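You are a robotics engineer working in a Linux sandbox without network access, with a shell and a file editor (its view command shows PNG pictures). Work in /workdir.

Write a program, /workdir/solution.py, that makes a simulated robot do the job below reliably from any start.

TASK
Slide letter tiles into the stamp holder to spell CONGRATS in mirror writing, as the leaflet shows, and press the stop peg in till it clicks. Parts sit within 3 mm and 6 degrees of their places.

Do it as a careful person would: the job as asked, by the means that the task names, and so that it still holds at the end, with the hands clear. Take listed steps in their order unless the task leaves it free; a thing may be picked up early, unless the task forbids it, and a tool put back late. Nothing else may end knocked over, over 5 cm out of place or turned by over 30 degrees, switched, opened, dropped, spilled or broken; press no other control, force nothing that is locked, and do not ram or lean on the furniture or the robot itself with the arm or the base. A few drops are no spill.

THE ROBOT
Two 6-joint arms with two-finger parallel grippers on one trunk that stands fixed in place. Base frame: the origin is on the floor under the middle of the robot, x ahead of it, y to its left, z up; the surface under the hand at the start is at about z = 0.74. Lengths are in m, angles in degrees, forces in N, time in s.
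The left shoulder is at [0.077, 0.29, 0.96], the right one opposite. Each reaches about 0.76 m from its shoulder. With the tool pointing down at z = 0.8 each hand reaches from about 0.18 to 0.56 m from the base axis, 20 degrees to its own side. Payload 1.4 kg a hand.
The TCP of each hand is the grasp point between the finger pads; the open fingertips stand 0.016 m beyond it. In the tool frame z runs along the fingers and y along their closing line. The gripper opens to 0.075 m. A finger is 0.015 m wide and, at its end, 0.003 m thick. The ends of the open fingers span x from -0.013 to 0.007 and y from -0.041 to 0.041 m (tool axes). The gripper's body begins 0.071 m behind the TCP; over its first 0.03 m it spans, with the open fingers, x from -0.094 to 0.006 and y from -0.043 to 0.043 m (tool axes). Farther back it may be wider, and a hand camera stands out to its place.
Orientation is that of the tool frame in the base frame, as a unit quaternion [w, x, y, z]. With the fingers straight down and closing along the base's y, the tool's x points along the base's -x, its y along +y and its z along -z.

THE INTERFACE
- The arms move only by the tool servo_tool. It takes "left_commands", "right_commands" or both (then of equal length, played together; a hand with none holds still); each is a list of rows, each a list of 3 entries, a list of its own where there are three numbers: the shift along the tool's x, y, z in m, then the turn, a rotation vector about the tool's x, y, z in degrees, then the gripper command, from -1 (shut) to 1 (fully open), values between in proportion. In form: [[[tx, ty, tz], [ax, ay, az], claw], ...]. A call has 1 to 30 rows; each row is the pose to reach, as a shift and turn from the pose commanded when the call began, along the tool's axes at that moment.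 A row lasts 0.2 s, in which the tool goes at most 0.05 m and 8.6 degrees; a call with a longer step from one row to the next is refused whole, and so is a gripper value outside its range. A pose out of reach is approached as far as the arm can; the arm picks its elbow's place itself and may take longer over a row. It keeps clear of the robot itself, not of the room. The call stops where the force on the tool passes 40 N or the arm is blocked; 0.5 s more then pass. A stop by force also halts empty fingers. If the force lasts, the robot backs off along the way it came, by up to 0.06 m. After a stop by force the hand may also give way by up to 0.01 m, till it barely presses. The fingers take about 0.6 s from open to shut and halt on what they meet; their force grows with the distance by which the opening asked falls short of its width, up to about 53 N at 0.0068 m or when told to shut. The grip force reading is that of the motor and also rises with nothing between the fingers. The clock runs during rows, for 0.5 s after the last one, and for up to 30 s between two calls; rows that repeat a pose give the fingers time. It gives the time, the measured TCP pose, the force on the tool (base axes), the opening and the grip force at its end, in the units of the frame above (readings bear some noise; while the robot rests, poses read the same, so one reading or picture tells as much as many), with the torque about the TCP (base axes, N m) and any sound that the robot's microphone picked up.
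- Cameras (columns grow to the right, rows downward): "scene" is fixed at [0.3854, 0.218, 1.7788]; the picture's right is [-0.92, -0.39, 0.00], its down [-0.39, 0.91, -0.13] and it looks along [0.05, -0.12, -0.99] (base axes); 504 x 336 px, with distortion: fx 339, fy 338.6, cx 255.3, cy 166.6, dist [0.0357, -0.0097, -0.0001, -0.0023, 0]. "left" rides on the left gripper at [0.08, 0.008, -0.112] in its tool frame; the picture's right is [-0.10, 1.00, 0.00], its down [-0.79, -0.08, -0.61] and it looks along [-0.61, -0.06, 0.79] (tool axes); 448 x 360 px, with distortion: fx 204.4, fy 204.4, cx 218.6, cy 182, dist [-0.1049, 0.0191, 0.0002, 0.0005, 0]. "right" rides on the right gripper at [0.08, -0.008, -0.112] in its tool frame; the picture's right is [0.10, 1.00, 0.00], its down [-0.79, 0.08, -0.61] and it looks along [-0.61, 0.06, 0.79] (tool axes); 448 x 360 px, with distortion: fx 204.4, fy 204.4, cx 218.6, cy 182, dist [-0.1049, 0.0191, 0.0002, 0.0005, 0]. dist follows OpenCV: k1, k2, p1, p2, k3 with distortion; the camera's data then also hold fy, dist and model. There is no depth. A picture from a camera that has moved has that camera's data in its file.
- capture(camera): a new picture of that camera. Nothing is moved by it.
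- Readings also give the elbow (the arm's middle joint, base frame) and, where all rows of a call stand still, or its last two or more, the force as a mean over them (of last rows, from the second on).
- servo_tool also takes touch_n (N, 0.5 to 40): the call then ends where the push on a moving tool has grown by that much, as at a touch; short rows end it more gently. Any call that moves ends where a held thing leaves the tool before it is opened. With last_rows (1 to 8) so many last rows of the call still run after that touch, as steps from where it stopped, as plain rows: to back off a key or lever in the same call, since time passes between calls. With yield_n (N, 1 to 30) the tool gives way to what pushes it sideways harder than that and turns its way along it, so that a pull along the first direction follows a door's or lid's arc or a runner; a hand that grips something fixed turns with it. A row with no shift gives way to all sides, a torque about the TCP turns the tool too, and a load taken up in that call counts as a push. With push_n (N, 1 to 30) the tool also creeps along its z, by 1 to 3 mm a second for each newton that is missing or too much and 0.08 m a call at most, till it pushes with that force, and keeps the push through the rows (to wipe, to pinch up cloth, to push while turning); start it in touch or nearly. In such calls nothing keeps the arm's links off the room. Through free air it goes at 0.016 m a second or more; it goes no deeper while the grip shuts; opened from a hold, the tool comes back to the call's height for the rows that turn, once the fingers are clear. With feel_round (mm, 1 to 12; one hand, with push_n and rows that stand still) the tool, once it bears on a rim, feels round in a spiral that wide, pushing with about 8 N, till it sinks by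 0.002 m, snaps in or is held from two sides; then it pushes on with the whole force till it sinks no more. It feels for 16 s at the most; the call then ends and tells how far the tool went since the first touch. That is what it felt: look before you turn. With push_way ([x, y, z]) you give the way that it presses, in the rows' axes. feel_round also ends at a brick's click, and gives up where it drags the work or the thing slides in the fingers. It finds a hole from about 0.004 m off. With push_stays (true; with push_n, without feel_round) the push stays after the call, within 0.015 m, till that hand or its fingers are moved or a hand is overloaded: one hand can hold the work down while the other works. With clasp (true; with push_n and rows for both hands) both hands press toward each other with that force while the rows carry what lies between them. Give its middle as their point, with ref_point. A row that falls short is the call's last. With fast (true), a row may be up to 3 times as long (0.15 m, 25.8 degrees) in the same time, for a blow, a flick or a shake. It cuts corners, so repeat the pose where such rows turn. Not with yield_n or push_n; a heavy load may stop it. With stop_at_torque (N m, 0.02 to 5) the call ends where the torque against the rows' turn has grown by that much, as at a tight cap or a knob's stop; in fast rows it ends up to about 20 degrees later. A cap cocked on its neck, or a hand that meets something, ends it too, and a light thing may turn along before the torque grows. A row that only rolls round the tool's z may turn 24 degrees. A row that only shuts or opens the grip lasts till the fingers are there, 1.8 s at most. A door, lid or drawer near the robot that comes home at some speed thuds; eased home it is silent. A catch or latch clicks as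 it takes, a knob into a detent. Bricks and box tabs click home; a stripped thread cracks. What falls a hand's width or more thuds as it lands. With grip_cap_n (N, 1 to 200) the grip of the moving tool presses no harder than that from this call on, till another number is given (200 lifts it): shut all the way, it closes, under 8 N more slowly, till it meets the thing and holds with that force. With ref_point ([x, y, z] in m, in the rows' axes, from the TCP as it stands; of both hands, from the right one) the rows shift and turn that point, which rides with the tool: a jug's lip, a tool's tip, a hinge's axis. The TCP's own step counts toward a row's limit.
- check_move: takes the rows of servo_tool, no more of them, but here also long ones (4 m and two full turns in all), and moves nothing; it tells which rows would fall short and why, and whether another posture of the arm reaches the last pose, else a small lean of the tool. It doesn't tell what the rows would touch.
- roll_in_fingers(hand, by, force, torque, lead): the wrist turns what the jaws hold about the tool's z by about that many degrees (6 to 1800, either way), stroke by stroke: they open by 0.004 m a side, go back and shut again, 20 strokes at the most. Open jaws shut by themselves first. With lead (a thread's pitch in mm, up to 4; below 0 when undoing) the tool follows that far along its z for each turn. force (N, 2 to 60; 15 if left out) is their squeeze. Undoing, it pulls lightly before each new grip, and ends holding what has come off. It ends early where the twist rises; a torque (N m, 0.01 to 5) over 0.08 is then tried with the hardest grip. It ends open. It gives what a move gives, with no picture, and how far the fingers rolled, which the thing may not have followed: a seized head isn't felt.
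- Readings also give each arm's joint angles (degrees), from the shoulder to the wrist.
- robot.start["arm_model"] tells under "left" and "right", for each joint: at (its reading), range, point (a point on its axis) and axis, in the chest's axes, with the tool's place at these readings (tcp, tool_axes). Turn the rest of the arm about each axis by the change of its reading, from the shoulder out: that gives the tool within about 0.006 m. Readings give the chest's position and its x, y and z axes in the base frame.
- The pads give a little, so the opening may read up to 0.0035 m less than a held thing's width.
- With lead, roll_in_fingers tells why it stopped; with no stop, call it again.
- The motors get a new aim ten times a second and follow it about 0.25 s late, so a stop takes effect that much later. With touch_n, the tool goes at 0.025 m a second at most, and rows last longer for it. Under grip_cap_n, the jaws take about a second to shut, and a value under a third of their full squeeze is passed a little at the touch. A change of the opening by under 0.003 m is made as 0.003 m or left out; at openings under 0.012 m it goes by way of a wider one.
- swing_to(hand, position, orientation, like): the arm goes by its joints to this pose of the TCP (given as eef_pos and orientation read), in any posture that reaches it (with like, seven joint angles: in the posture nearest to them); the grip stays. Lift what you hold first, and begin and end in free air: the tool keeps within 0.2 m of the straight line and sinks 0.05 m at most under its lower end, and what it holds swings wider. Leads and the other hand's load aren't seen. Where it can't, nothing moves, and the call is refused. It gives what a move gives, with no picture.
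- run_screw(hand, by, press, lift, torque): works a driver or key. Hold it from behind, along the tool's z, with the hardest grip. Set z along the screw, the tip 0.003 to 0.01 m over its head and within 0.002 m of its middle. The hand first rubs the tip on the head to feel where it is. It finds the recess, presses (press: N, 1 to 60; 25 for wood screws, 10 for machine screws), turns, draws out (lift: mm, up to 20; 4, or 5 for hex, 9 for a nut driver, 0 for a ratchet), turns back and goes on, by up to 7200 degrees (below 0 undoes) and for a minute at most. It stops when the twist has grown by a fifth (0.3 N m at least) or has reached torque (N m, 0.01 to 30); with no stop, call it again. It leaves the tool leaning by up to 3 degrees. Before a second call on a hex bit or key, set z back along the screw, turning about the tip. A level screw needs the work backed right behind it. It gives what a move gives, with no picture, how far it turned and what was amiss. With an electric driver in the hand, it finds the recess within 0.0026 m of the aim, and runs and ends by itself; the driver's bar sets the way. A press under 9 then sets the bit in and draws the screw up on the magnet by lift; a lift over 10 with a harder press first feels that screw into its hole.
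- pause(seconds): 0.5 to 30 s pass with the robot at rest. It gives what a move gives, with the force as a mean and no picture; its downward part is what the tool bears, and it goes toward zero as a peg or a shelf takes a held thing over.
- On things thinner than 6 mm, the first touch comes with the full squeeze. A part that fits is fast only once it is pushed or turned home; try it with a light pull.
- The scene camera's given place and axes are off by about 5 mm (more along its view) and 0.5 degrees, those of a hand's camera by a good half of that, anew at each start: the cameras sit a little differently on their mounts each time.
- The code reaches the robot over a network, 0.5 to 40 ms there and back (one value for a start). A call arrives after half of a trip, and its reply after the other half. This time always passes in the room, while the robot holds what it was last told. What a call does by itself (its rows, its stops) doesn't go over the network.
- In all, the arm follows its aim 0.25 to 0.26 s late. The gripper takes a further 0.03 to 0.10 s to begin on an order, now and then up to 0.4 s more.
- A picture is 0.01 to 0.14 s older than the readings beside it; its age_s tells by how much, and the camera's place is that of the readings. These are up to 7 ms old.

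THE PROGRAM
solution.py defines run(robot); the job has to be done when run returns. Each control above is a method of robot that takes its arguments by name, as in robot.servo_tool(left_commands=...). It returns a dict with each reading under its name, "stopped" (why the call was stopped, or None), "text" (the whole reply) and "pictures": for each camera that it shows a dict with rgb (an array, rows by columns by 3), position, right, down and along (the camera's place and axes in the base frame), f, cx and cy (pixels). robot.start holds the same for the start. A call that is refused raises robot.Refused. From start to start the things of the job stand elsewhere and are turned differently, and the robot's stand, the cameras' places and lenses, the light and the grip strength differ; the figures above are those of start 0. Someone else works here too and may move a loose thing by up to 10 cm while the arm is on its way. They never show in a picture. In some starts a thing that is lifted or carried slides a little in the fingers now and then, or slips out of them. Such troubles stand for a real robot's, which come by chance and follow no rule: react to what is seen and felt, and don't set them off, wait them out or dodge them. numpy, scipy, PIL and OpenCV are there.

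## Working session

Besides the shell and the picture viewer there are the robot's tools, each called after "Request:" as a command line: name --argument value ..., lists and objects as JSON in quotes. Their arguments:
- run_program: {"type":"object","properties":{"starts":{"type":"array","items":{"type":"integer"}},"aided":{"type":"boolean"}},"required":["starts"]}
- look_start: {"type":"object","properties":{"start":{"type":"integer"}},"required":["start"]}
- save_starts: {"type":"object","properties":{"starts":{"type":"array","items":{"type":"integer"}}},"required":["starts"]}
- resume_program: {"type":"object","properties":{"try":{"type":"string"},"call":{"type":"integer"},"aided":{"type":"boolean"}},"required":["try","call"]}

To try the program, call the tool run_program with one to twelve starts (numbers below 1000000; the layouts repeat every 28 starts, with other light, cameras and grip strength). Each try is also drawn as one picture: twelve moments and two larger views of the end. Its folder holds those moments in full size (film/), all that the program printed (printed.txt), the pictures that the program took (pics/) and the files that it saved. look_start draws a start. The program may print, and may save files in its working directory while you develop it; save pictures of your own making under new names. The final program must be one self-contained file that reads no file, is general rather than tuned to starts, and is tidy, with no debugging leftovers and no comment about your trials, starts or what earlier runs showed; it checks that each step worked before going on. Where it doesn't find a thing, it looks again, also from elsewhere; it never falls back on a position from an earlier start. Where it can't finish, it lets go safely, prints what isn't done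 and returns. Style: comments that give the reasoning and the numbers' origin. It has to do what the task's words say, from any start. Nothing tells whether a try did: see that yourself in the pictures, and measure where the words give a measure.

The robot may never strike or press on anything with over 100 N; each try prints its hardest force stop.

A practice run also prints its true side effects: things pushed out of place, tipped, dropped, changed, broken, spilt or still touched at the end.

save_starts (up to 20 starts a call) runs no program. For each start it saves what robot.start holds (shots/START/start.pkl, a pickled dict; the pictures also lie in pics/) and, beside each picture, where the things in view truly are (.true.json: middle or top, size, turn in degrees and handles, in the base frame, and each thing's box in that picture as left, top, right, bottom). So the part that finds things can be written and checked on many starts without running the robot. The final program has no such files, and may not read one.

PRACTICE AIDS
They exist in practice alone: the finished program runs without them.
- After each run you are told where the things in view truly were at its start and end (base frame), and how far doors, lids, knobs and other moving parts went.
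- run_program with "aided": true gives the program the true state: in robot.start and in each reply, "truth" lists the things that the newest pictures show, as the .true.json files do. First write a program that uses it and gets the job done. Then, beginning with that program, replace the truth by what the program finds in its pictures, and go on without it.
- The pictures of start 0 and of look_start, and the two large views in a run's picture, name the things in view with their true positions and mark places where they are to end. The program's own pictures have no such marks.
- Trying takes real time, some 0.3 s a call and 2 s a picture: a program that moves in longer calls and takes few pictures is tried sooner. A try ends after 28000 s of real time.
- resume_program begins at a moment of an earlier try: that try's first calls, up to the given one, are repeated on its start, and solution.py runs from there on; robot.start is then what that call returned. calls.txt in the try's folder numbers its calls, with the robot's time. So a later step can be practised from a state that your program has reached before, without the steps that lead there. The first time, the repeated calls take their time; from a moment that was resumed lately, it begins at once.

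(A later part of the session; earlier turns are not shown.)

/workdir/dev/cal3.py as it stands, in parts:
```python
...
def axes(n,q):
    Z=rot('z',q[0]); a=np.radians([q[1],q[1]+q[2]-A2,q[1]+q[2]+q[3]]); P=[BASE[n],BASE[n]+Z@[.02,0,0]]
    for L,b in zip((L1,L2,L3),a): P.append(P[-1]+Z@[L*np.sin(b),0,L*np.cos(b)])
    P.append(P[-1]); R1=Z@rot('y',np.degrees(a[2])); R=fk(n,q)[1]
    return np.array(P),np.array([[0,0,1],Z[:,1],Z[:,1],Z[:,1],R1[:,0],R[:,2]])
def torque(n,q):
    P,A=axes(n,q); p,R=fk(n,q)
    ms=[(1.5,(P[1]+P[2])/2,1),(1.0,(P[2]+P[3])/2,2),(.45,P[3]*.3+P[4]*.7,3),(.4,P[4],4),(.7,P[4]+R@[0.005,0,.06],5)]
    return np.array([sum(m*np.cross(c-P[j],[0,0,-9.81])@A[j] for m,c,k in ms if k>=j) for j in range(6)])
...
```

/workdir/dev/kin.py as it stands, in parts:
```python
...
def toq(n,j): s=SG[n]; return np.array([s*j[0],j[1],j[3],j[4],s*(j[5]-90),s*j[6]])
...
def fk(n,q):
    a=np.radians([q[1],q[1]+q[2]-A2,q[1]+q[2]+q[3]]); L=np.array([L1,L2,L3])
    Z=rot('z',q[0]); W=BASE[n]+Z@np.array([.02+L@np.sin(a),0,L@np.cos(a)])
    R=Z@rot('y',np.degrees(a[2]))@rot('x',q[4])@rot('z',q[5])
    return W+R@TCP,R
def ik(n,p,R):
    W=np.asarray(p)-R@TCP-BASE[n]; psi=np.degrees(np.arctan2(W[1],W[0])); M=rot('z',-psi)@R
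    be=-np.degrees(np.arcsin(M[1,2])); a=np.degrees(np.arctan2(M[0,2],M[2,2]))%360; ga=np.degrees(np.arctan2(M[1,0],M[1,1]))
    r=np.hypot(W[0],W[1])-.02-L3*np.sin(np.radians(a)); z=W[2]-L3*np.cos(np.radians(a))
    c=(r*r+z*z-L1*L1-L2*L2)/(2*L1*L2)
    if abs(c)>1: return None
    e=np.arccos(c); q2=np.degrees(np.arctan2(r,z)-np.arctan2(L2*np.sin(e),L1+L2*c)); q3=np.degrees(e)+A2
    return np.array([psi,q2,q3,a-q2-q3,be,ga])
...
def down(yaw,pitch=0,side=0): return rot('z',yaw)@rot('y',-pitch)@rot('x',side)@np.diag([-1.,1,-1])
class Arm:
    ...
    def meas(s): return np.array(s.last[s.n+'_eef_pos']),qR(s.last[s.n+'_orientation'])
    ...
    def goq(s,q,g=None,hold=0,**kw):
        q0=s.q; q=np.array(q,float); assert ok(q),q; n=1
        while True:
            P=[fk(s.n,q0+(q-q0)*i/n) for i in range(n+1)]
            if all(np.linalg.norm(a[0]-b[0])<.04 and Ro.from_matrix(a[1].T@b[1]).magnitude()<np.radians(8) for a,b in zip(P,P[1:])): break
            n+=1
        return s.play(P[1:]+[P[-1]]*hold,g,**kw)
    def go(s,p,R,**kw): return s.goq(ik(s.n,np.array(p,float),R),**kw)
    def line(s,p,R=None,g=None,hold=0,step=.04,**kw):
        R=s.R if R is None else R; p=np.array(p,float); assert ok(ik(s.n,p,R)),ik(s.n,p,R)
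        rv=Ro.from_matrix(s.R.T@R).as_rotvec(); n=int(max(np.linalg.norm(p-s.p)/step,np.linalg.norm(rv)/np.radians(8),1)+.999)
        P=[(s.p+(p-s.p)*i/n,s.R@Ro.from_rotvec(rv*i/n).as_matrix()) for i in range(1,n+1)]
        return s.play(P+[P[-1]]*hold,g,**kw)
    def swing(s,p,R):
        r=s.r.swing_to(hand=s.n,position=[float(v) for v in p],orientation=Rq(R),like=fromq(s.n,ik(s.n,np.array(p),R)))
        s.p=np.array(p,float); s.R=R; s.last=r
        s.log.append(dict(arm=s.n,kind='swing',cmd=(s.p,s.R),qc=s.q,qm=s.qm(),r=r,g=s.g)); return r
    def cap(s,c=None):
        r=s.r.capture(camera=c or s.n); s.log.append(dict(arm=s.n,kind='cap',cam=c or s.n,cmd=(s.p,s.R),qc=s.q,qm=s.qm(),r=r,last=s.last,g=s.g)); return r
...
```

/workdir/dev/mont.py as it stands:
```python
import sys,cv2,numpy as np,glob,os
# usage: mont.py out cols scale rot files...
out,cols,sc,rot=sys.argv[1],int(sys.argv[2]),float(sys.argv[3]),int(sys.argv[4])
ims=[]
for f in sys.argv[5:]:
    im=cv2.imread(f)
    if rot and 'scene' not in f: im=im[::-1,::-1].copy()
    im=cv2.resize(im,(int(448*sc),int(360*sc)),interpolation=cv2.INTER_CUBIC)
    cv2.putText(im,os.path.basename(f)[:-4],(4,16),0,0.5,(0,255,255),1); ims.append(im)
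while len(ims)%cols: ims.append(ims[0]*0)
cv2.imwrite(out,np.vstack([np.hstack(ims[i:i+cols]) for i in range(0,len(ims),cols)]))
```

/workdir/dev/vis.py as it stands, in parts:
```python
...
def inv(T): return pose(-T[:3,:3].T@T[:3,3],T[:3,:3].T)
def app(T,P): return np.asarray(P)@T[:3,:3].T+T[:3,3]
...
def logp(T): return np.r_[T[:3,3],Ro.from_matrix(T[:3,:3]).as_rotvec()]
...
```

```bash
cd /workdir; python dev/lay.py | head -30; cat dev/glyph.py; cat dev/grip.py; cat dev/sv.py; cat dev/ov.py
```

```text
0 bay 48/63 ang 52/-12 end 39/45 | s 62/65 t 59/48 a 54/44 r 52/73 g 52/49 n 52/28 o 67/73 c 63/54 peg 58/23
1 bay 51/30 ang -77/-169 end 50/48 | s 60/56 t 36/40 a 37/45 r 61/63 g 50/63 n 57/44 o 47/22 c 42/50 peg 59/17
2 bay 36/41 ang -27/-130 end 22/54 | s 40/68 t 47/29 a 52/49 r 34/53 g 65/50 n 47/66 o 38/73 c 52/67 peg 54/29
3 bay 59/53 ang 88/24 end 61/37 | s 77/65 t 49/38 a 56/57 r 49/45 g 66/25 n 67/48 o 73/53 c 46/54 peg 60/29
4 bay 50/47 ang -99/-175 end 56/65 | s 68/73 t 65/56 a 64/63 r 49/64 g 58/76 n 55/42 o 52/70 c 41/46 peg 42/38
5 bay 48/53 ang -99/-172 end 54/71 | s 66/69 t 58/49 a 49/42 r 41/34 g 54/31 n 66/56 o 64/61 c 52/36 peg 51/23
6 bay 45/56 ang 163/91 end 63/59 | s 65/77 t 44/65 a 45/25 r 61/65 g 64/47 n 39/42 o 39/59 c 54/73 peg 48/31
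7 bay 69/73 ang -10/-59 end 51/66 | s 53/48 t 47/28 a 57/55 r 37/32 g 38/53 n 52/37 o 61/34 c 42/33 peg 61/22
8 bay 38/46 ang -161/108 end 55/54 | s 63/57 t 51/34 a 54/40 r 61/46 g 55/13 n 62/19 o 62/63 c 57/70 peg 43/28
9 bay 49/38 ang -88/-174 end 52/56 | s 61/60 t 40/38 a 66/61 r 40/50 g 43/61 n 65/68 o 39/45 c 65/52 peg 52/23
10 bay 60/44 ang 14/-55 end 43/37 | s 68/65 t 46/51 a 57/29 r 68/76 g 49/58 n 70/47 o 46/27 c 69/51 peg 58/20
11 bay 50/63 ang 65/2 end 46/45 | s 70/75 t 54/31 a 46/38 r 46/66 g 58/60 n 59/47 o 59/53 c 39/61 peg 43/30
12 bay 39/33 ang -88/158 end 42/50 | s 60/59 t 49/38 a 40/27 r 67/41 g 58/48 n 58/41 o 68/47 c 41/61 peg 52/16
13 bay 61/43 ang 1/-68 end 43/40 | s 60/68 t 67/53 a 51/57 r 60/76 g 57/57 n 68/44 o 52/47 c 43/56 peg 56/22
14 bay 45/37 ang -73/-166 end 43/54 | s 65/66 t 61/47 a 41/27 r 52/51 g 64/58 n 58/54 o 61/23 c 56/40 peg 51/22
15 bay 49/43 ang -95/-177 end 53/61 | s 65/63 t 36/51 a 45/61 r 36/43 g 50/70 n 65/58 o 65/73 c 64/38 peg 45/30
16 bay 55/47 ang -85/-157 end 56/64 | s 70/79 t 42/57 a 64/51 r 48/58 g 65/82 n 48/64 o 64/56 c 43/36 peg 50/37
17 bay 56/36 ang -82/-160 end 56/54 | s 59/64 t 58/23 a 47/31 r 64/54 g 63/45 n 69/65 o 71/35 c 47/45 peg 58/29
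18 bay 43/42 ang -76/-165 end 42/60 | s 63/72 t 50/35 a 57/47 r 64/60 g 52/15 n 50/42 o 55/79 c 67/78 peg 49/22
19 bay 56/39 ang -82/-158 end 57/56 | s 67/61 t 71/32 a 42/34 r 49/51 g 69/24 n 71/57 o 71/39 c 42/52 peg 51/22
20 bay 48/53 ang -112/174 end 57/71 | s 69/73 t 43/62 a 38/54 r 63/55 g 55/77 n 53/39 o 49/76 c 51/47 peg 40/36
21 bay 36/43 ang -101/160 end 43/60 | s 67/62 t 49/49 a 43/33 r 69/80 g 55/58 n 55/26 o 55/46 c 62/76 peg 50/37
22 bay 52/78 ang 47/-3 end 42/60 | s 66/58 t 42/52 a 63/19 r 63/40 g 49/44 n 57/58 o 47/50 c 45/31 peg 51/22
23 bay 48/46 ang -76/-156 end 47/62 | s 60/78 t 52/36 a 60/65 r 38/45 g 48/77 n 54/82 o 64/63 c 37/70 peg 64/45
24 bay 46/47 ang -105/174 end 53/64 | s 63/77 t 41/58 a 36/44 r 48/71 g 58/55 n 62/66 o 58/49 c 43/40 peg 60/37
25 bay 54/39 ang -81/-159 end 54/57 | s 67/69 t 42/32 a 70/36 r 51/62 g 63/48 n 45/39 o 69/53 c 69/62 peg 50/28
26 bay 47/37 ang -87/-177 end 50/55 | s 60/68 t 55/48 a 41/52 r 37/55 g 63/52 n 40/45 o 60/74 c 61/59 peg 51/23
27 bay 43/48 ang -98/179 end 49/66 | s 64/72 t 38/40 a 43/67 r 53/72 g 51/51 n 57/31 o 53/56 c 59/65 peg 51/39
left [30.76, 14.93, 0.0, 91.46, 73.58, 89.27, 29.87] [0.0455 0.     0.264  0.2522 0.0839 0.0529] [-0.044  0.    -0.131] [-0.0782 -0.0197 -0.1662] [-0.0435 -0.0008 -0.2403] [ 0.     -0.0001 -0.0001]
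right [-32.18, 5.47, 0.0, 92.33, 82.13, 90.66, -31.41] [0.0455 0.     0.264  0.2523 0.0838 0.053 ] [-4.40e-02 -1.00e-04 -1.31e-01] [-0.0777 -0.0206 -0.1664] [-0.0436 -0.0007 -0.2403] [0.     0.     0.0003]
import sys,pickle; sys.path.insert(0,'/workdir/dev')
from vis import *
from scipy.optimize import least_squares
acc={}
g=(np.arange(240)-119.5)*.000125; X,Y=np.meshgrid(g,-g); P=np.stack([X,Y,X*0+.0225],-1)
for run in ('007_start24','007_start0','007_start5','007_start27','006_start8'):
  for e in pickle.load(open(f'dev/fit_{run}.pkl','rb')):
    v=View(e['pic'])
    for l,Pm,n,u in e['obs']:
        T=e['Tcw']@e['TT'][l]; o=inv(T)[:3,3]; d=np.linalg.norm(o)
        if o[2]/d<.88 or d>.27 or len(Pm)<16: continue
        r=least_squares(lambda x:((v.px(app(T@small([x[0],x[1],0,0,0,x[2]]),Pm))-u)*n).sum(1),np.zeros(3),loss='cauchy',f_scale=.5); T=T@small([r.x[0],r.x[1],0,0,0,r.x[2]])
        uv=v.px(app(T,P))
        if uv.min()<0 or uv[...,1].max()>359 or uv[...,0].max()>447: continue
        im=ndimage.map_coordinates(v.im[...,0],[uv[...,1],uv[...,0]],order=3); im/=np.percentile(im[40:200,40:200],85)
        acc.setdefault(l,[]).append((im,1/d**4))
G={l:sum(a*w for a,w in v)/sum(w for a,w in v) for l,v in acc.items()}; print({l:len(v) for l,v in acc.items()})
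pickle.dump(G,open('dev/glyph.pkl','wb'))
ims=[]
for l in 'stargnocey':
    im=cv2.cvtColor(cv2.resize(np.clip(G.get(l,X*0)*220,0,255).astype(np.uint8),None,fx=1.5,fy=1.5),cv2.COLOR_GRAY2BGR)
    for k in range(-10,11,2):
        for j in range(-10,11,2): cv2.circle(im,(180+k*12,180+j*12),1,(0,0,255) if k and j else (0,255,0),-1)
    ims.append(im)
cv2.imwrite('dev/m.png',np.vstack([np.hstack(ims[:5]),np.hstack(ims[5:])]))
import sys,pickle; sys.path.insert(0,'/workdir/dev')
from vis import *
log=pickle.load(open('runs/008_start8/log.pkl','rb')); ims=[]
for e in log:
    if 'other' not in e: continue
    v=View(e['r']['pictures']['left']); T=inv(v.T)@pose(*e['other']); o=inv(T)[:3,3]
    a=np.arange(-.13,.13,.0006); z=np.arange(-.19,.04,.0006); A,Z=np.meshgrid(a,z)
    side=abs(o[1])>abs(o[0]); P=np.stack([A,A*0,Z] if side else [A*0,A,Z],-1); uv=v.px(app(T,P)).astype(np.float32)
    im=cv2.remap(((v.rgb[...,::-1]/255.)**.6*255).astype(np.uint8),uv[...,0],uv[...,1],cv2.INTER_CUBIC)
    for x in range(-12,13,2):
        for y in range(-18,4,2): cv2.circle(im,(int((x/100+.13)/.0006),int((y/100+.19)/.0006)),1,(0,0,255) if x and y else (0,255,0),-1)
    cv2.putText(im,('xz ' if side else 'yz ')+str(o.round(2)),(3,14),0,.45,(0,255,255)); ims.append(im)
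cv2.imwrite('dev/m.png',np.vstack([np.hstack(ims[:4]),np.hstack(ims[4:8])]))
import sys; sys.path.insert(0,'/workdir/dev')
from kin import *
np.set_printoptions(suppress=True,precision=2,linewidth=200)
# candidate survey poses for the left arm (mirrored for the right): x, y, z, yaw, pitch, side
S=[(.30,.16,.97,5,0,0),(.33,.0,.96,-35,-10,0),(.40,.10,.98,-10,18,0),(.34,.05,.95,-105,0,10),(.36,.12,.95,60,0,-12),(.40,-.05,.97,-20,10,-8)]
if __name__=='__main__':
  for x,y,z,a,b,c in S:
    R=down(a,b,c); q=ik('left',np.array([x,y,z]),R); print(q,ok(q),np.array([x,y,z])+R@[.08,.008,-.112])
import pickle,json,cv2,numpy as np,sys
ims=[]
for s in range(32):
    d=pickle.load(open(f'shots/{s}/start.pkl','rb'))
    p=d['pictures']['scene']
    T={}
    for c in ('scene','left','right'):
        for t in json.load(open(f'shots/{s}/pics/000_{c}.true.json'))['things']: T[t['name']]=t
    print(s,list(d['pictures']),p['rgb'].shape,p['position'],p['along'],p['f'],d['pictures']['left']['rgb'].shape,d['pictures']['left']['f'],d.get('head pan, tilt'),d['chest position'],d['left_eef_pos'],d['right_eef_pos'])
    print('    ',' | '.join(f"{n.replace('letter ','').replace(' tile','')} {t['centre'][0]:.2f},{t['centre'][1]:.2f},{t['centre'][2]:.3f} {t.get('yaw')}" for n,t in sorted(T.items()) if 'tile' in n or 'stamp' in n or 'peg' in n))
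    print('     other:',[n for n in T if not('tile' in n or 'stamp' in n or 'peg' in n)])
    im=cv2.resize(p['rgb'][...,::-1],(504,336)); cv2.putText(im,str(s),(5,25),0,0.9,(0,255,255),2)
    ims.append(im)
for k in range(0,32,16):
    cv2.imwrite(f'dev/ov{k}.png',np.vstack([np.hstack(ims[k+i*4:k+i*4+4]) for i in range(4)]))
```

```bash
cd /workdir; python dev/mont.py dev/m.png 3 1.3 1 runs/006_start8/pics/003_right.png runs/006_start8/pics/009_right.png runs/006_start8/pics/021_right.png runs/006_start8/pics/032_right.png runs/006_start8/pics/043_right.png runs/006_start8/pics/054_left.png
```

```text
(no output)
```

View /workdir/dev/m.png

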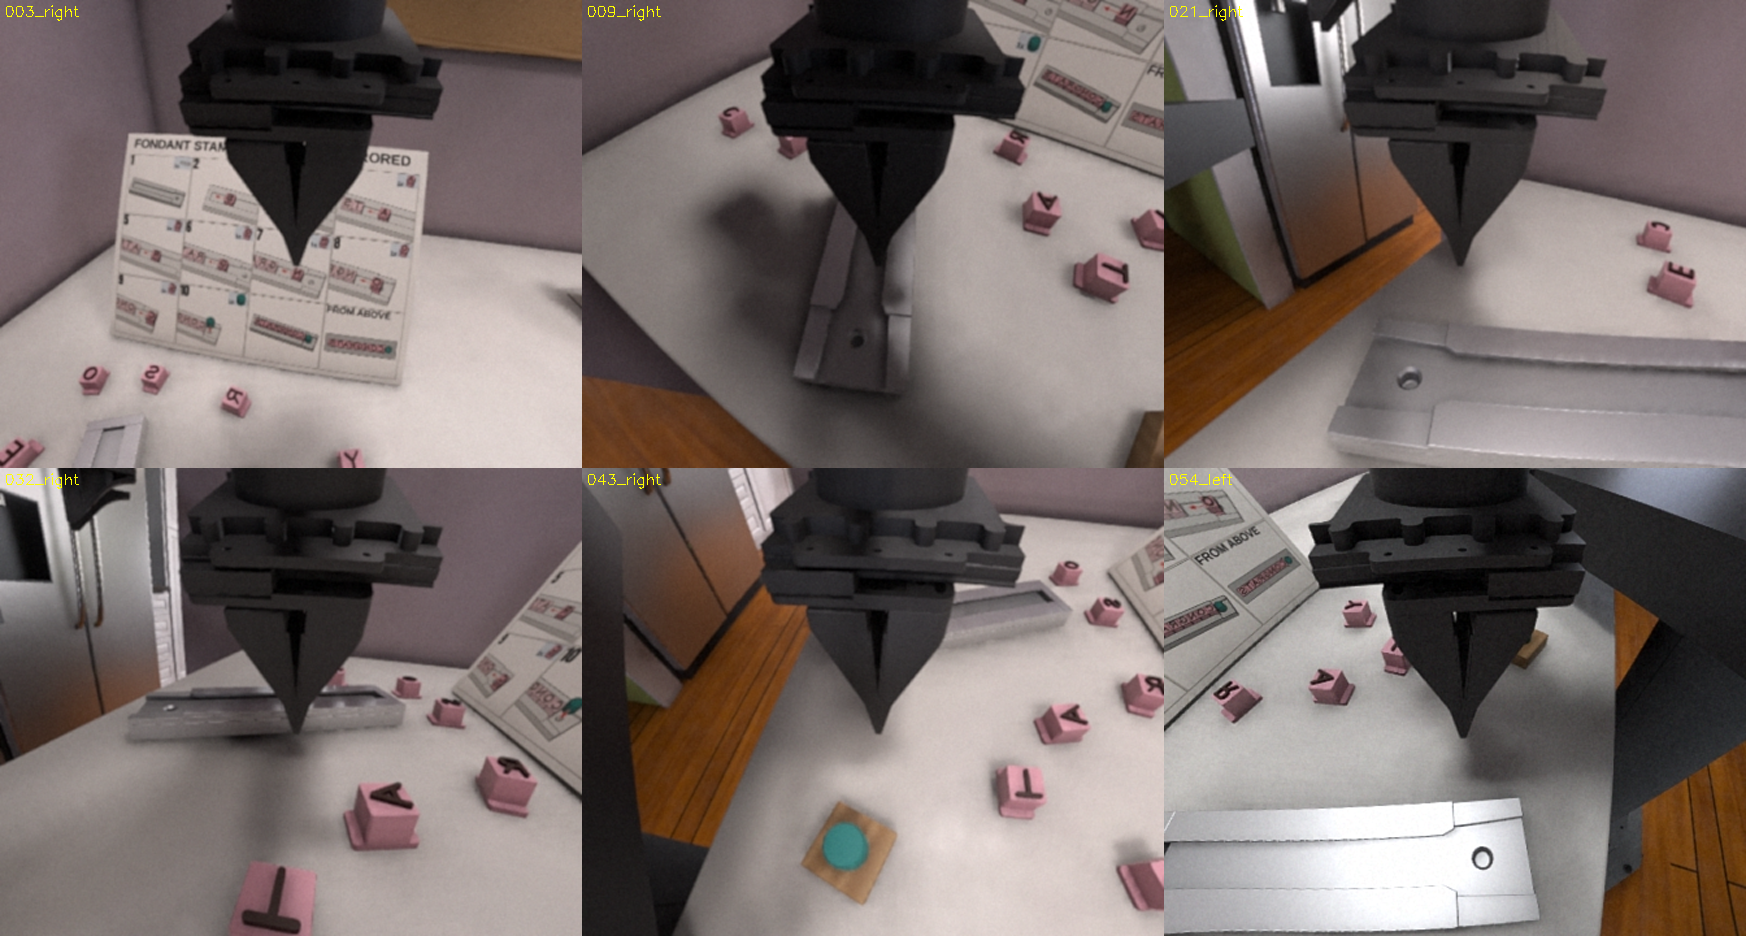

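View /workdir/dev/ov0.png

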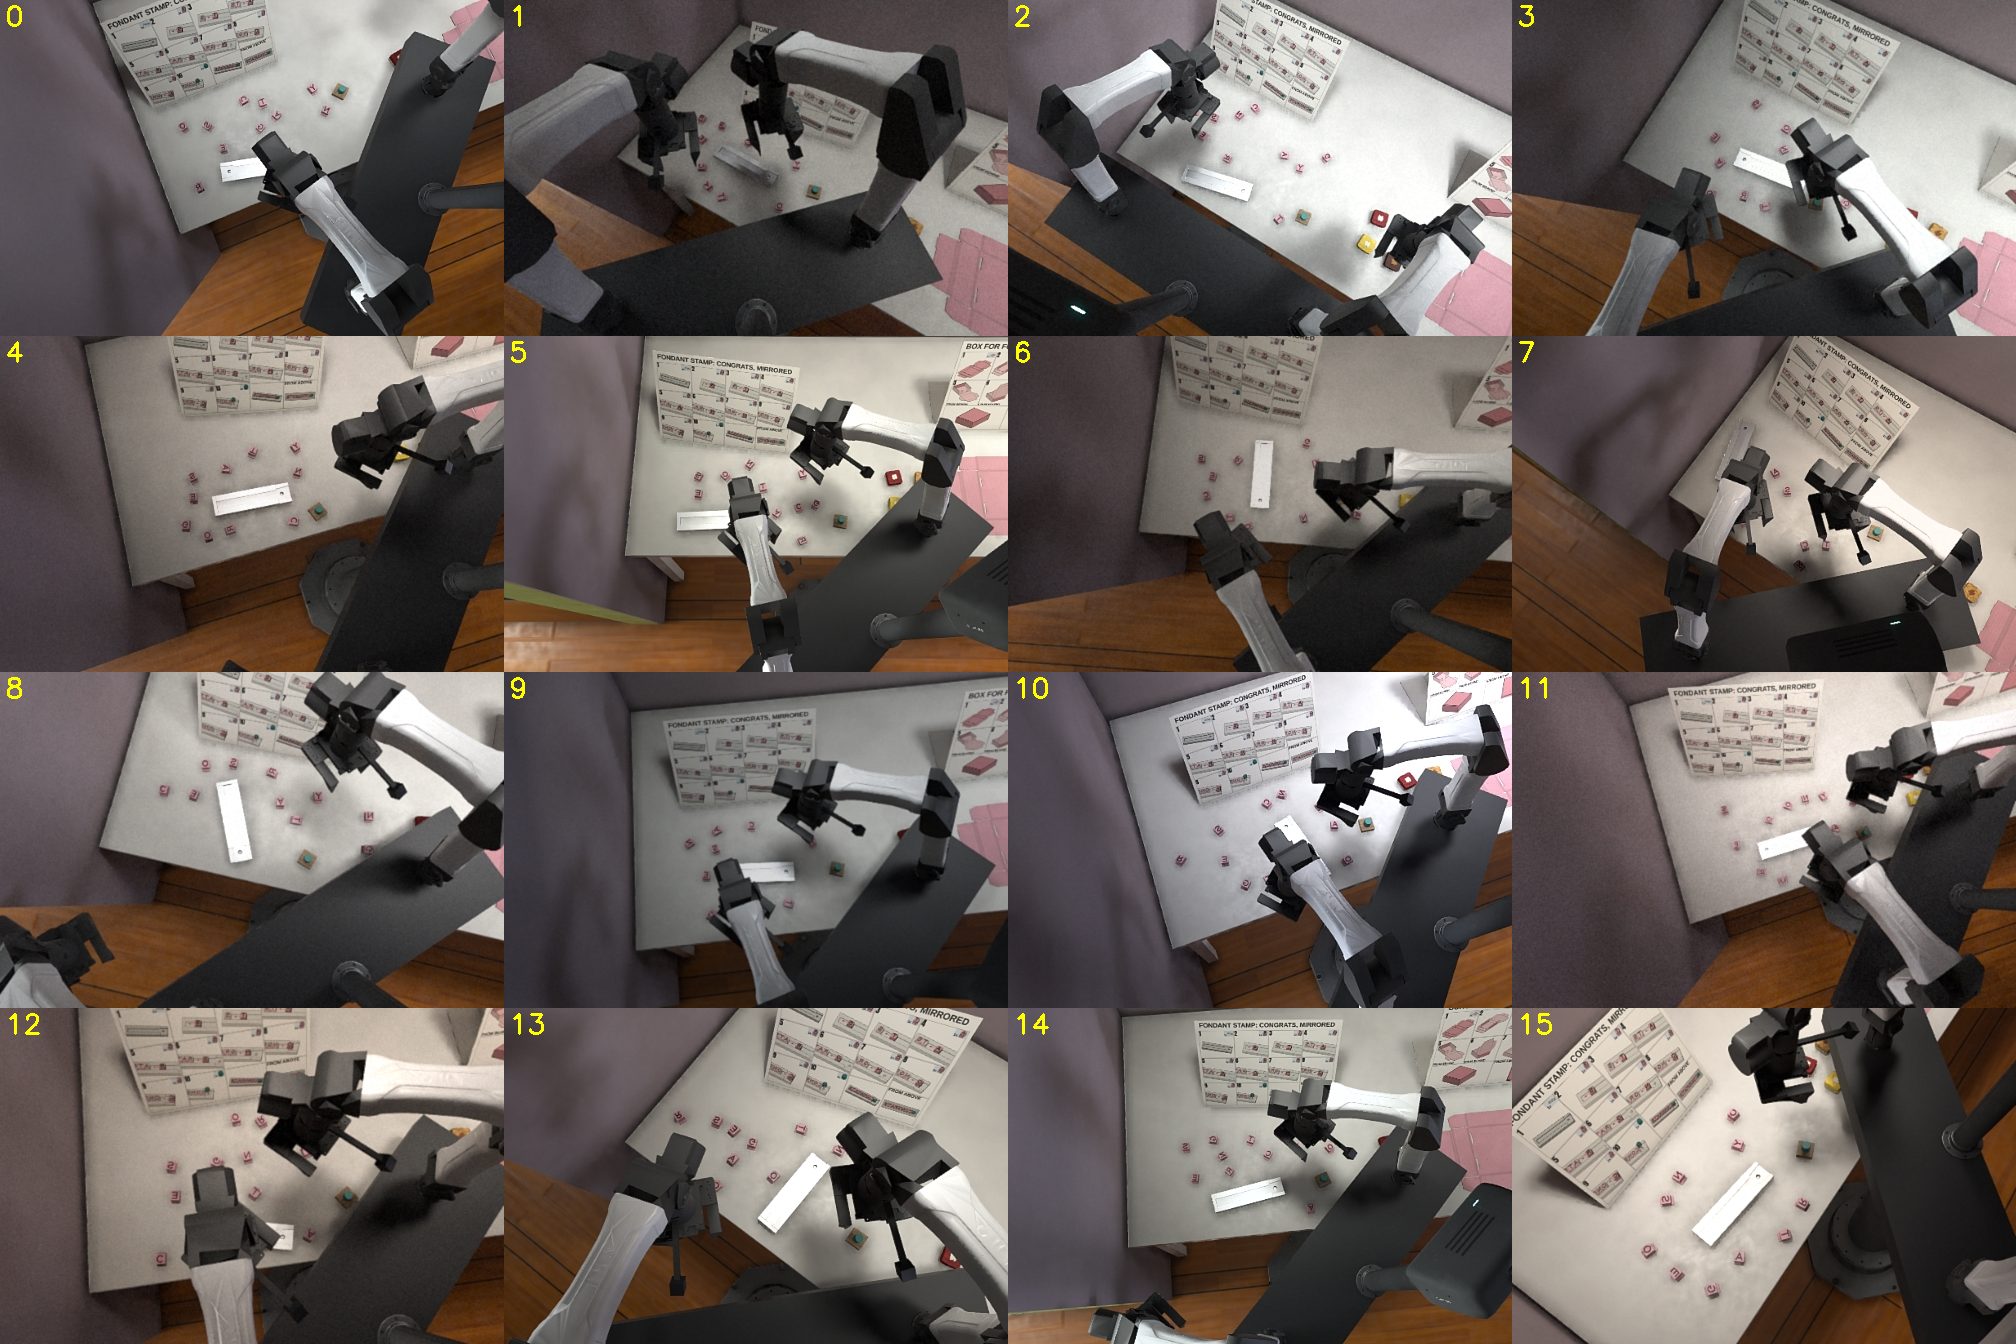

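```bash
cd /workdir; cat > solution.py <<'EOF'
import sys,pickle,json; sys.path.insert(0,'/workdir/dev')
from kin import *
np.set_printoptions(suppress=True,precision=2,linewidth=200)
def run(robot):
    log=[]; A=Arm(robot,'right',log); B=Arm(robot,'left',log)
    B.go([.25,.42,.98],down(20),g=-1)
    A.go([.42,-.10,.90],down(30,10),g=-1,hold=3)
    A.go([.44,-.10,.83],down(30,10),g=-1,hold=3); A.cap()
    q0=A.q; st=np.array([.1,.3,.3,.25,.25,.25]); k=0
    for d in [1]*10+[-1]*20+[1]*16:
        k+=d; A.goq(q0+st*k*[1,1,-1,1,1,1],hold=1); A.cap()
    # holder push
    H=np.array([.431,.024]); u=np.array([np.cos(np.radians(159)),np.sin(np.radians(159))]); n=np.array([-u[1],u[0]])
    p=H+u*.05+n*.06
    A.go([*p,.85],down(40),hold=2)
    A.line([*p,.75],step=.01,touch_n=8); print('touch',A.meas()[0],A.last['right_contact_force'],A.last['stopped'])
    m=A.meas()[0]; A.swing(m+[0,0,.02],down(40)); A.line(m+[0,0,.008],step=.005); print(A.meas()[0])
    for i in range(10):
        A.line(A.p+[*(-n*.005),0],step=.005,hold=1); r=A.cap('scene')
        print(A.meas()[0]*1000,A.last['right_contact_force'],[(t['centre'],t['yaw']) for t in r['truth'] if t['name']=='stamp holder'])
        if A.last['stopped']: break
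    A.swing(A.meas()[0]+[*(n*.02),.08],down(40))
    pickle.dump(log,open('log.pkl','wb'))
EOF
```

```text
(no output)
```

Request:
run_program --starts '[8]' --aided true

```text
start 8: the program ran to its end; ended at 67 s after 121 calls; force stops 0; side effects: none; picture: runs/009_start8/film.png
truly, at the start (base frame, m): stamp holder middle [0.431, 0.024, 0.751], turned 159.0 degrees; letter s tile middle [0.572, -0.061, 0.752], turned -135.0 degrees; letter t tile middle [0.344, -0.12, 0.752], turned 137.0 degrees; letter a tile middle [0.409, -0.11, 0.752], turned 58.0 degrees; letter r tile middle [0.492, -0.136, 0.752], turned -55.0 degrees; letter g tile middle [0.176, -0.238, 0.752], turned -37.0 degrees; letter n tile middle [0.249, -0.291, 0.752], turned 56.0 degrees; letter o tile middle [0.608, 0.007, 0.752], turned -119.0 degrees; letter c tile middle [0.606, 0.14, 0.752], turned 45.0 degrees; teal stop peg middle [0.24, -0.086, 0.761], turned 117.0 degrees; letter y tile middle [0.368, -0.205, 0.752], turned -119.0 degrees; peg block middle [0.24, -0.086, 0.747], turned -153.0 degrees; stamp leaflet middle [0.608, -0.233, 0.873], turned -133.0 degrees; red velvet bar middle [0.152, -0.4, 0.753], turned -126.0 degrees; letter e tile middle [0.552, 0.078, 0.752], turned -144.0 degrees
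truly, at the end (base frame, m): stamp holder middle [0.431, 0.024, 0.751], turned 159.0 degrees; letter s tile middle [0.572, -0.061, 0.752], turned -135.0 degrees; letter t tile middle [0.344, -0.12, 0.752], turned 137.0 degrees; letter a tile middle [0.409, -0.11, 0.752], turned 58.0 degrees; letter r tile middle [0.492, -0.136, 0.752], turned -55.0 degrees; letter o tile middle [0.608, 0.007, 0.752], turned -119.0 degrees; letter c tile middle [0.606, 0.14, 0.752], turned 45.0 degrees; teal stop peg middle [0.24, -0.086, 0.761], turned 117.0 degrees; peg block middle [0.24, -0.086, 0.747], turned -153.0 degrees; letter e tile middle [0.552, 0.078, 0.752], turned -144.0 degrees; stamp leaflet middle [0.608, -0.233, 0.873], turned -133.0 degrees
touch [ 0.37 -0.01  0.76] [-0.4, 1.2, 2.6] None
[ 0.36 -0.01  0.77]
[369.4  -5.  778.4] [-4.2, -5.0, 1.1] [([0.431, 0.024, 0.751], 159.0)]
[372.9   0.3 777.5] [-4.3, -4.5, 1.9] [([0.431, 0.024, 0.751], 159.0)]
[375.7   4.  778. ] [-4.7, -4.7, 0.0] [([0.431, 0.024, 0.751], 159.0)]
[377.7   8.  778.2] [-4.7, -5.7, -0.1] [([0.431, 0.024, 0.751], 159.0)]
[378.8  10.2 778. ] [-5.1, -5.3, 0.1] [([0.431, 0.024, 0.751], 159.0)]
[378.8  11.2 777.5] [-5.3, -6.1, 1.0] [([0.431, 0.024, 0.751], 159.0)]
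[377.2  12.2 777.9] [-5.6, -7.8, 0.8] [([0.431, 0.024, 0.751], 159.0)]
[377.2  12.6 777.1] [-6.0, -8.0, 0.5] [([0.431, 0.024, 0.751], 159.0)]
[377.3  13.1 777.3] [-6.3, -9.3, 0.0] [([0.431, 0.024, 0.751], 159.0)]
[377.2  13.8 777.4] [-7.0, -10.3, 0.2] [([0.431, 0.024, 0.751], 159.0)]
```

```bash
cd /workdir; python dev/cal1.py 009_start8; cat > dev/st1.py <<'EOF'
import sys,pickle; sys.path.insert(0,'/workdir/dev')
from vis import *
np.set_printoptions(suppress=True,precision=2,linewidth=220)
res=pickle.load(open('dev/fit_009_start8.pkl','rb')); q0=res[0]['qc']; t0=None
for e in res:
    qt=ik('right',*(lambda T:(T[:3,3],T[:3,:3]))(inv(e['Tcw'])@inv(e['M']))); j=toq('right',e['j'])
    d=qt-e['qm']; t0=d if t0 is None else t0
    E=(inv(e['Tcw'])@inv(e['M'])@inv(e['Tt'])); 
    if e is res[0]: E0=E
    print(e['qc']-q0,j-q0,(app(E,[.44,-.1,.76])-app(E0,[.44,-.1,.76]))*1000,np.degrees(logp(E@inv(E0))[3:]))
EOF
python dev/st1.py
```

```text
009_start8 47
[0. 0. 0. 0. 0. 0.] [ 0.37 -1.17  0.08  0.18 -0.32  1.04] [0. 0. 0.] [0. 0. 0.]
[ 0.1   0.3  -0.3   0.25  0.25  0.25] [ 0.37 -1.17  0.08  0.18 -0.32  1.04] [0.13 0.07 0.07] [ 0.21  0.05 -0.01]
[ 0.2  0.6 -0.6  0.5  0.5  0.5] [ 0.37 -0.87  0.08  0.28 -0.22  1.04] [ 0.1   0.16 -0.02] [ 0.09 -0.01 -0.1 ]
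[ 0.3   0.9  -0.9   0.75  0.75  0.75] [ 0.37 -0.47 -0.02  0.28 -0.22  1.04] [-0.13  0.28  1.03] [ 0.23  0.34 -0.16]
[ 0.4  1.2 -1.2  1.   1.   1. ] [ 0.47 -0.17 -0.02  0.28  0.28  1.04] [0.51 0.04 1.31] [ 0.19  0.1  -0.24]
[ 0.5   1.5  -1.5   1.25  1.25  1.25] [ 0.57  0.13 -0.22  0.38  0.68  1.04] [ 0.55 -0.6   0.19] [ 0.18  0.07 -0.38]
[ 0.6  1.8 -1.8  1.5  1.5  1.5] [ 0.47  0.23 -0.42  0.48  0.68  1.14] [ 0.31 -0.93  0.56] [ 0.08  0.12 -0.26]
[ 0.7   2.1  -2.1   1.75  1.75  1.75] [ 0.57  0.53 -0.82  0.98  0.88  1.14] [ 0.99 -1.32  0.17] [ 0.17  0.12 -0.33]
[ 0.8  2.4 -2.4  2.   2.   2. ] [ 0.67  0.93 -1.02  1.18  1.08  1.34] [ 0.8  -1.36  0.84] [ 0.07  0.23 -0.35]
[ 0.9   2.7  -2.7   2.25  2.25  2.25] [ 0.67  0.93 -1.12  1.18  1.58  1.34] [ 0.78 -1.87  0.7 ] [ 0.04  0.39 -0.41]
[ 1.   3.  -3.   2.5  2.5  2.5] [ 0.67  1.43 -1.52  1.58  1.78  1.64] [ 0.92 -1.76  0.98] [ 0.11  0.35 -0.39]
[ 0.9   2.7  -2.7   2.25  2.25  2.25] [ 0.67  1.43 -1.52  1.58  1.68  1.64] [ 0.8  -1.79  0.63] [-0.    0.3  -0.39]
[ 0.8  2.4 -2.4  2.   2.   2. ] [ 0.67  1.43 -1.52  1.58  1.68  1.64] [ 0.79 -1.83  0.51] [ 0.08  0.3  -0.39]
[ 0.7   2.1  -2.1   1.75  1.75  1.75] [ 0.57  1.43 -1.52  1.58  1.68  1.54] [ 0.39 -1.43  0.58] [ 0.01  0.31 -0.44]
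[ 0.6  1.8 -1.8  1.5  1.5  1.5] [ 0.67  1.43 -1.52  1.58  1.68  1.54] [ 0.49 -1.71  0.58] [-0.06  0.3  -0.38]
[ 0.5   1.5  -1.5   1.25  1.25  1.25] [ 0.47  1.43 -1.52  1.58  1.58  1.54] [ 0.3  -1.39  0.36] [-0.1   0.38 -0.3 ]
[ 0.4  1.2 -1.2  1.   1.   1. ] [ 0.57  1.43 -1.52  1.58  1.58  1.54] [ 0.58 -1.55  0.24] [-0.06  0.47 -0.39]
[ 0.3   0.9  -0.9   0.75  0.75  0.75] [ 0.47  1.33 -1.52  1.18  1.58  1.54] [ 0.4  -1.03 -0.24] [-0.11  0.17 -0.29]
[ 0.2  0.6 -0.6  0.5  0.5  0.5] [ 0.37  1.33 -1.22  0.98  1.18  1.24] [-0.29 -0.55 -0.06] [-0.33  0.15 -0.35]
[ 0.1   0.3  -0.3   0.25  0.25  0.25] [ 0.37  1.33 -1.22  0.98  1.18  1.24] [-0.21 -0.48 -0.14] [-0.19  0.19 -0.27]
[ 0.  0. -0.  0.  0. -0.] [ 0.37  1.33 -0.62  0.48  0.88  0.94] [-0.42 -0.87 -0.1 ] [-0.27  0.16 -0.41]
[-0.1  -0.3   0.3  -0.25 -0.25 -0.25] [ 0.37  1.33 -0.62  0.48  0.78  0.84] [-0.11 -0.63 -0.53] [-0.19  0.07 -0.37]
[-0.2 -0.6  0.6 -0.5 -0.5 -0.5] [ 0.27  1.23 -0.42  0.28  0.28  0.34] [-0.39 -0.46 -0.19] [-0.16  0.3  -0.24]
[-0.3  -0.9   0.9  -0.75 -0.75 -0.75] [ 0.27  1.23 -0.32  0.28  0.28  0.34] [-0.24 -0.26 -0.09] [-0.13  0.39 -0.28]
[-0.4 -1.2  1.2 -1.  -1.  -1. ] [ 0.17  0.63  0.48 -0.42 -0.02 -0.16] [-0.28 -0.39 -0.17] [-0.12  0.37 -0.26]
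[-0.5  -1.5   1.5  -1.25 -1.25 -1.25] [ 0.17  0.53  0.58 -0.42 -0.12 -0.16] [-0.33 -0.39 -0.15] [-0.22  0.34 -0.28]
[-0.6 -1.8  1.8 -1.5 -1.5 -1.5] [-0.23  0.23  0.78 -0.62 -0.72 -0.66] [-0.61 -0.37 -0.94] [-0.12  0.11 -0.44]
[-0.7  -2.1   2.1  -1.75 -1.75 -1.75] [-0.23 -0.07  1.28 -1.22 -1.02 -1.16] [-0.71 -0.57 -0.58] [-0.21  0.22 -0.25]
[-0.8 -2.4  2.4 -2.  -2.  -2. ] [-0.33 -0.17  1.28 -1.22 -1.02 -1.16] [-0.46 -0.49 -0.14] [-0.26  0.3  -0.23]
[-0.9  -2.7   2.7  -2.25 -2.25 -2.25] [-0.43 -0.77  1.98 -1.82 -1.42 -1.66] [-0.48 -0.29 -0.8 ] [-0.22  0.09 -0.33]
[-1.  -3.   3.  -2.5 -2.5 -2.5] [-0.43 -0.87  2.08 -1.82 -1.42 -1.66] [-0.65 -0.42 -0.49] [-0.07  0.28 -0.19]
[-0.9  -2.7   2.7  -2.25 -2.25 -2.25] [-0.43 -0.87  2.08 -1.82 -1.42 -1.66] [-0.66 -0.46 -0.48] [-0.14  0.18 -0.16]
[-0.8 -2.4  2.4 -2.  -2.  -2. ] [-0.43 -0.87  2.08 -1.82 -1.42 -1.66] [-0.57 -0.33 -0.66] [-0.1  0.1 -0.2]
[-0.7  -2.1   2.1  -1.75 -1.75 -1.75] [-0.43 -0.87  2.08 -1.82 -1.42 -1.66] [-0.46 -0.43 -0.65] [-0.11  0.2  -0.23]
[-0.6 -1.8  1.8 -1.5 -1.5 -1.5] [-0.43 -0.87  2.08 -1.82 -1.32 -1.66] [-0.22 -0.55 -0.37] [-0.03  0.17 -0.22]
[-0.5  -1.5   1.5  -1.25 -1.25 -1.25] [-0.33 -0.87  2.08 -1.82 -1.32 -1.56] [ 0.24 -0.89 -0.17] [ 0.11  0.14 -0.27]
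[-0.4 -1.2  1.2 -1.  -1.  -1. ] [-0.23 -0.87  2.08 -1.82 -1.32 -1.56] [ 0.22 -1.26  0.2 ] [-0.06  0.1  -0.34]
[-0.3  -0.9   0.9  -0.75 -0.75 -0.75] [-0.23 -0.87  2.08 -1.42 -1.22 -1.46] [ 0.59 -1.24 -0.26] [ 0.13  0.25 -0.28]
[-0.2 -0.6  0.6 -0.5 -0.5 -0.5] [-0.23 -0.87  1.58 -1.02 -1.22 -1.36] [ 0.72 -0.76  0.21] [ 0.05  0.1  -0.29]
[-0.1  -0.3   0.3  -0.25 -0.25 -0.25] [-0.23 -0.87  1.58 -0.92 -1.22 -1.36] [ 0.45 -0.69  0.09] [ 0.01 -0.02 -0.38]
[ 0.  0. -0.  0.  0. -0.] [-0.13 -0.77  1.18 -0.62 -0.92 -1.16] [ 0.15 -1.85  0.39] [ 0.16  0.28 -0.34]
[ 0.1   0.3  -0.3   0.25  0.25  0.25] [-0.13 -0.77  0.98 -0.42 -0.42 -0.66] [ 1.02 -1.67  0.17] [ 0.23  0.05 -0.41]
[ 0.2  0.6 -0.6  0.5  0.5  0.5] [-0.13 -0.77  0.68 -0.32 -0.32 -0.66] [ 1.09 -2.04  0.2 ] [ 0.18  0.35 -0.14]
[ 0.3   0.9  -0.9   0.75  0.75  0.75] [-0.13 -0.77  0.58 -0.12 -0.32 -0.36] [ 0.95 -1.61  0.45] [ 0.25  0.13 -0.34]
[ 0.4  1.2 -1.2  1.   1.   1. ] [ 0.07 -0.47  0.28  0.08  0.38  0.04] [ 1.25 -1.82  0.37] [ 0.18  0.17 -0.33]
[ 0.5   1.5  -1.5   1.25  1.25  1.25] [ 0.17  0.23 -0.52  0.58  0.68  0.54] [ 1.13 -1.95  0.45] [ 0.26  0.26 -0.31]
[ 0.6  1.8 -1.8  1.5  1.5  1.5] [ 0.17  0.23 -0.52  0.58  0.58  0.54] [ 1.06 -1.98  0.31] [ 0.33  0.22 -0.34]
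```

```bash
cd /workdir; cat > dev/st2.py <<'EOF'
import sys,pickle; sys.path.insert(0,'/workdir/dev')
from vis import *
exec(open('dev/cal3.py').read().split('data={}')[0])
for run in ('007_start24','007_start0','007_start5','007_start27'):
  log=pickle.load(open(f'runs/{run}/log.pkl','rb'))
  for n in ('left','right'):
    M=[e for e in log if e['arm']==n and e['kind']=='move']; D=[]
    for a,b in zip(M,M[1:]):
        q=toq(n,b['r'][n+'_joint angles']); P,A=axes(n,q); p,R=fk(n,q)
        tau=np.cross(A,p-P)@b['r'][n+'_contact_force']+A@b['r'][n+'_wrist_torque']
        D.append((b['qc']-a['qc'],b['qc']-q,torque(n,q),tau))
    D=np.array(D); out=[]
    for j in range(6):
        k=np.abs(D[:,0,j])>4; s=np.sign(D[k,0,j]); t=D[k,2,j]; y=D[k,1,j]
        X=np.c_[s,s*np.abs(t),t] if 0<j<5 else s[:,None]; c=np.linalg.lstsq(X,y,rcond=None)[0]
        K=np.linalg.lstsq(np.c_[D[:,1,j],D[:,2,j]],D[:,3,j],rcond=None)[0]
        out.append('%s %.2f K%.2f'%(c.round(2),(y-X@c).std(),K[0]))
    print(run[4:],n,' | '.join(out))
print(D[:,2].mean(0),D[:,2].std(0))
EOF
python dev/st2.py
```

```text
start24 left [0.25] 0.16 K-0.59 | [ 0.51  0.09 -0.03] 0.22 K0.18 | [ 3.25 -0.48  0.02] 0.54 K-1.00 | [ 0.6   0.37 -0.27] 0.22 K0.72 | [ 0.93 -0.33 -1.86] 0.20 K0.01 | [0.95] 0.51 K-0.07
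start24 right [0.23] 0.21 K-0.82 | [ 0.28  0.13 -0.01] 0.30 K0.34 | [ 2.56 -0.24 -0.08] 0.50 K-1.11 | [0.78 0.65 0.34] 0.40 K0.86 | [ 0.89  0.28 -1.78] 0.12 K0.05 | [0.99] 0.33 K-0.09
start0 left [0.3] 0.21 K-0.65 | [ 0.23  0.12 -0.01] 0.24 K0.50 | [-2.34  0.63 -0.06] 0.48 K-1.24 | [ 0.66  0.07 -0.04] 0.40 K0.92 | [ 0.67  0.99 -0.75] 0.13 K0.01 | [1.06] 0.39 K-0.05
start0 right [0.22] 0.17 K-0.57 | [-0.32  0.18 -0.03] 0.47 K0.27 | [-3.43  0.84 -0.06] 0.90 K-0.79 | [0.81 0.68 0.74] 0.56 K0.53 | [ 0.73  0.71 -0.85] 0.12 K0.04 | [0.82] 0.35 K-0.11
start5 left [0.21] 0.21 K-0.66 | [ 0.49  0.09 -0.02] 0.39 K0.37 | [ 3.28 -0.43 -0.07] 0.43 K-1.02 | [0.91 0.26 0.45] 0.20 K0.66 | [ 0.82  0.78 -1.55] 0.14 K-0.01 | [0.97] 0.39 K-0.03
start5 right [0.28] 0.19 K-0.12 | [ 0.34  0.11 -0.03] 0.23 K0.27 | [-1.9   0.57 -0.05] 0.31 K-1.05 | [0.73 0.79 0.54] 0.33 K0.48 | [ 0.63  0.57 -1.35] 0.16 K0.00 | [1.04] 0.45 K-0.07
start27 left [0.36] 0.19 K-0.68 | [ 0.7   0.07 -0.02] 0.23 K0.28 | [ 0.24  0.14 -0.03] 0.46 K-1.16 | [0.76 0.09 0.26] 0.25 K0.64 | [0.75 4.68 3.35] 0.14 K0.07 | [1.09] 0.45 K-0.06
start27 right [0.42] 0.21 K-0.44 | [-0.14  0.16 -0.02] 0.46 K0.25 | [ 1.69 -0.12 -0.02] 0.66 K-1.11 | [ 0.68  0.47 -0.01] 0.35 K0.59 | [0.63 4.39 2.77] 0.13 K-0.02 | [0.95] 0.43 K-0.05
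[ 0.   10.75  5.44  0.49 -0.01 -0.  ] [0.   1.69 0.33 0.34 0.08 0.  ]
```

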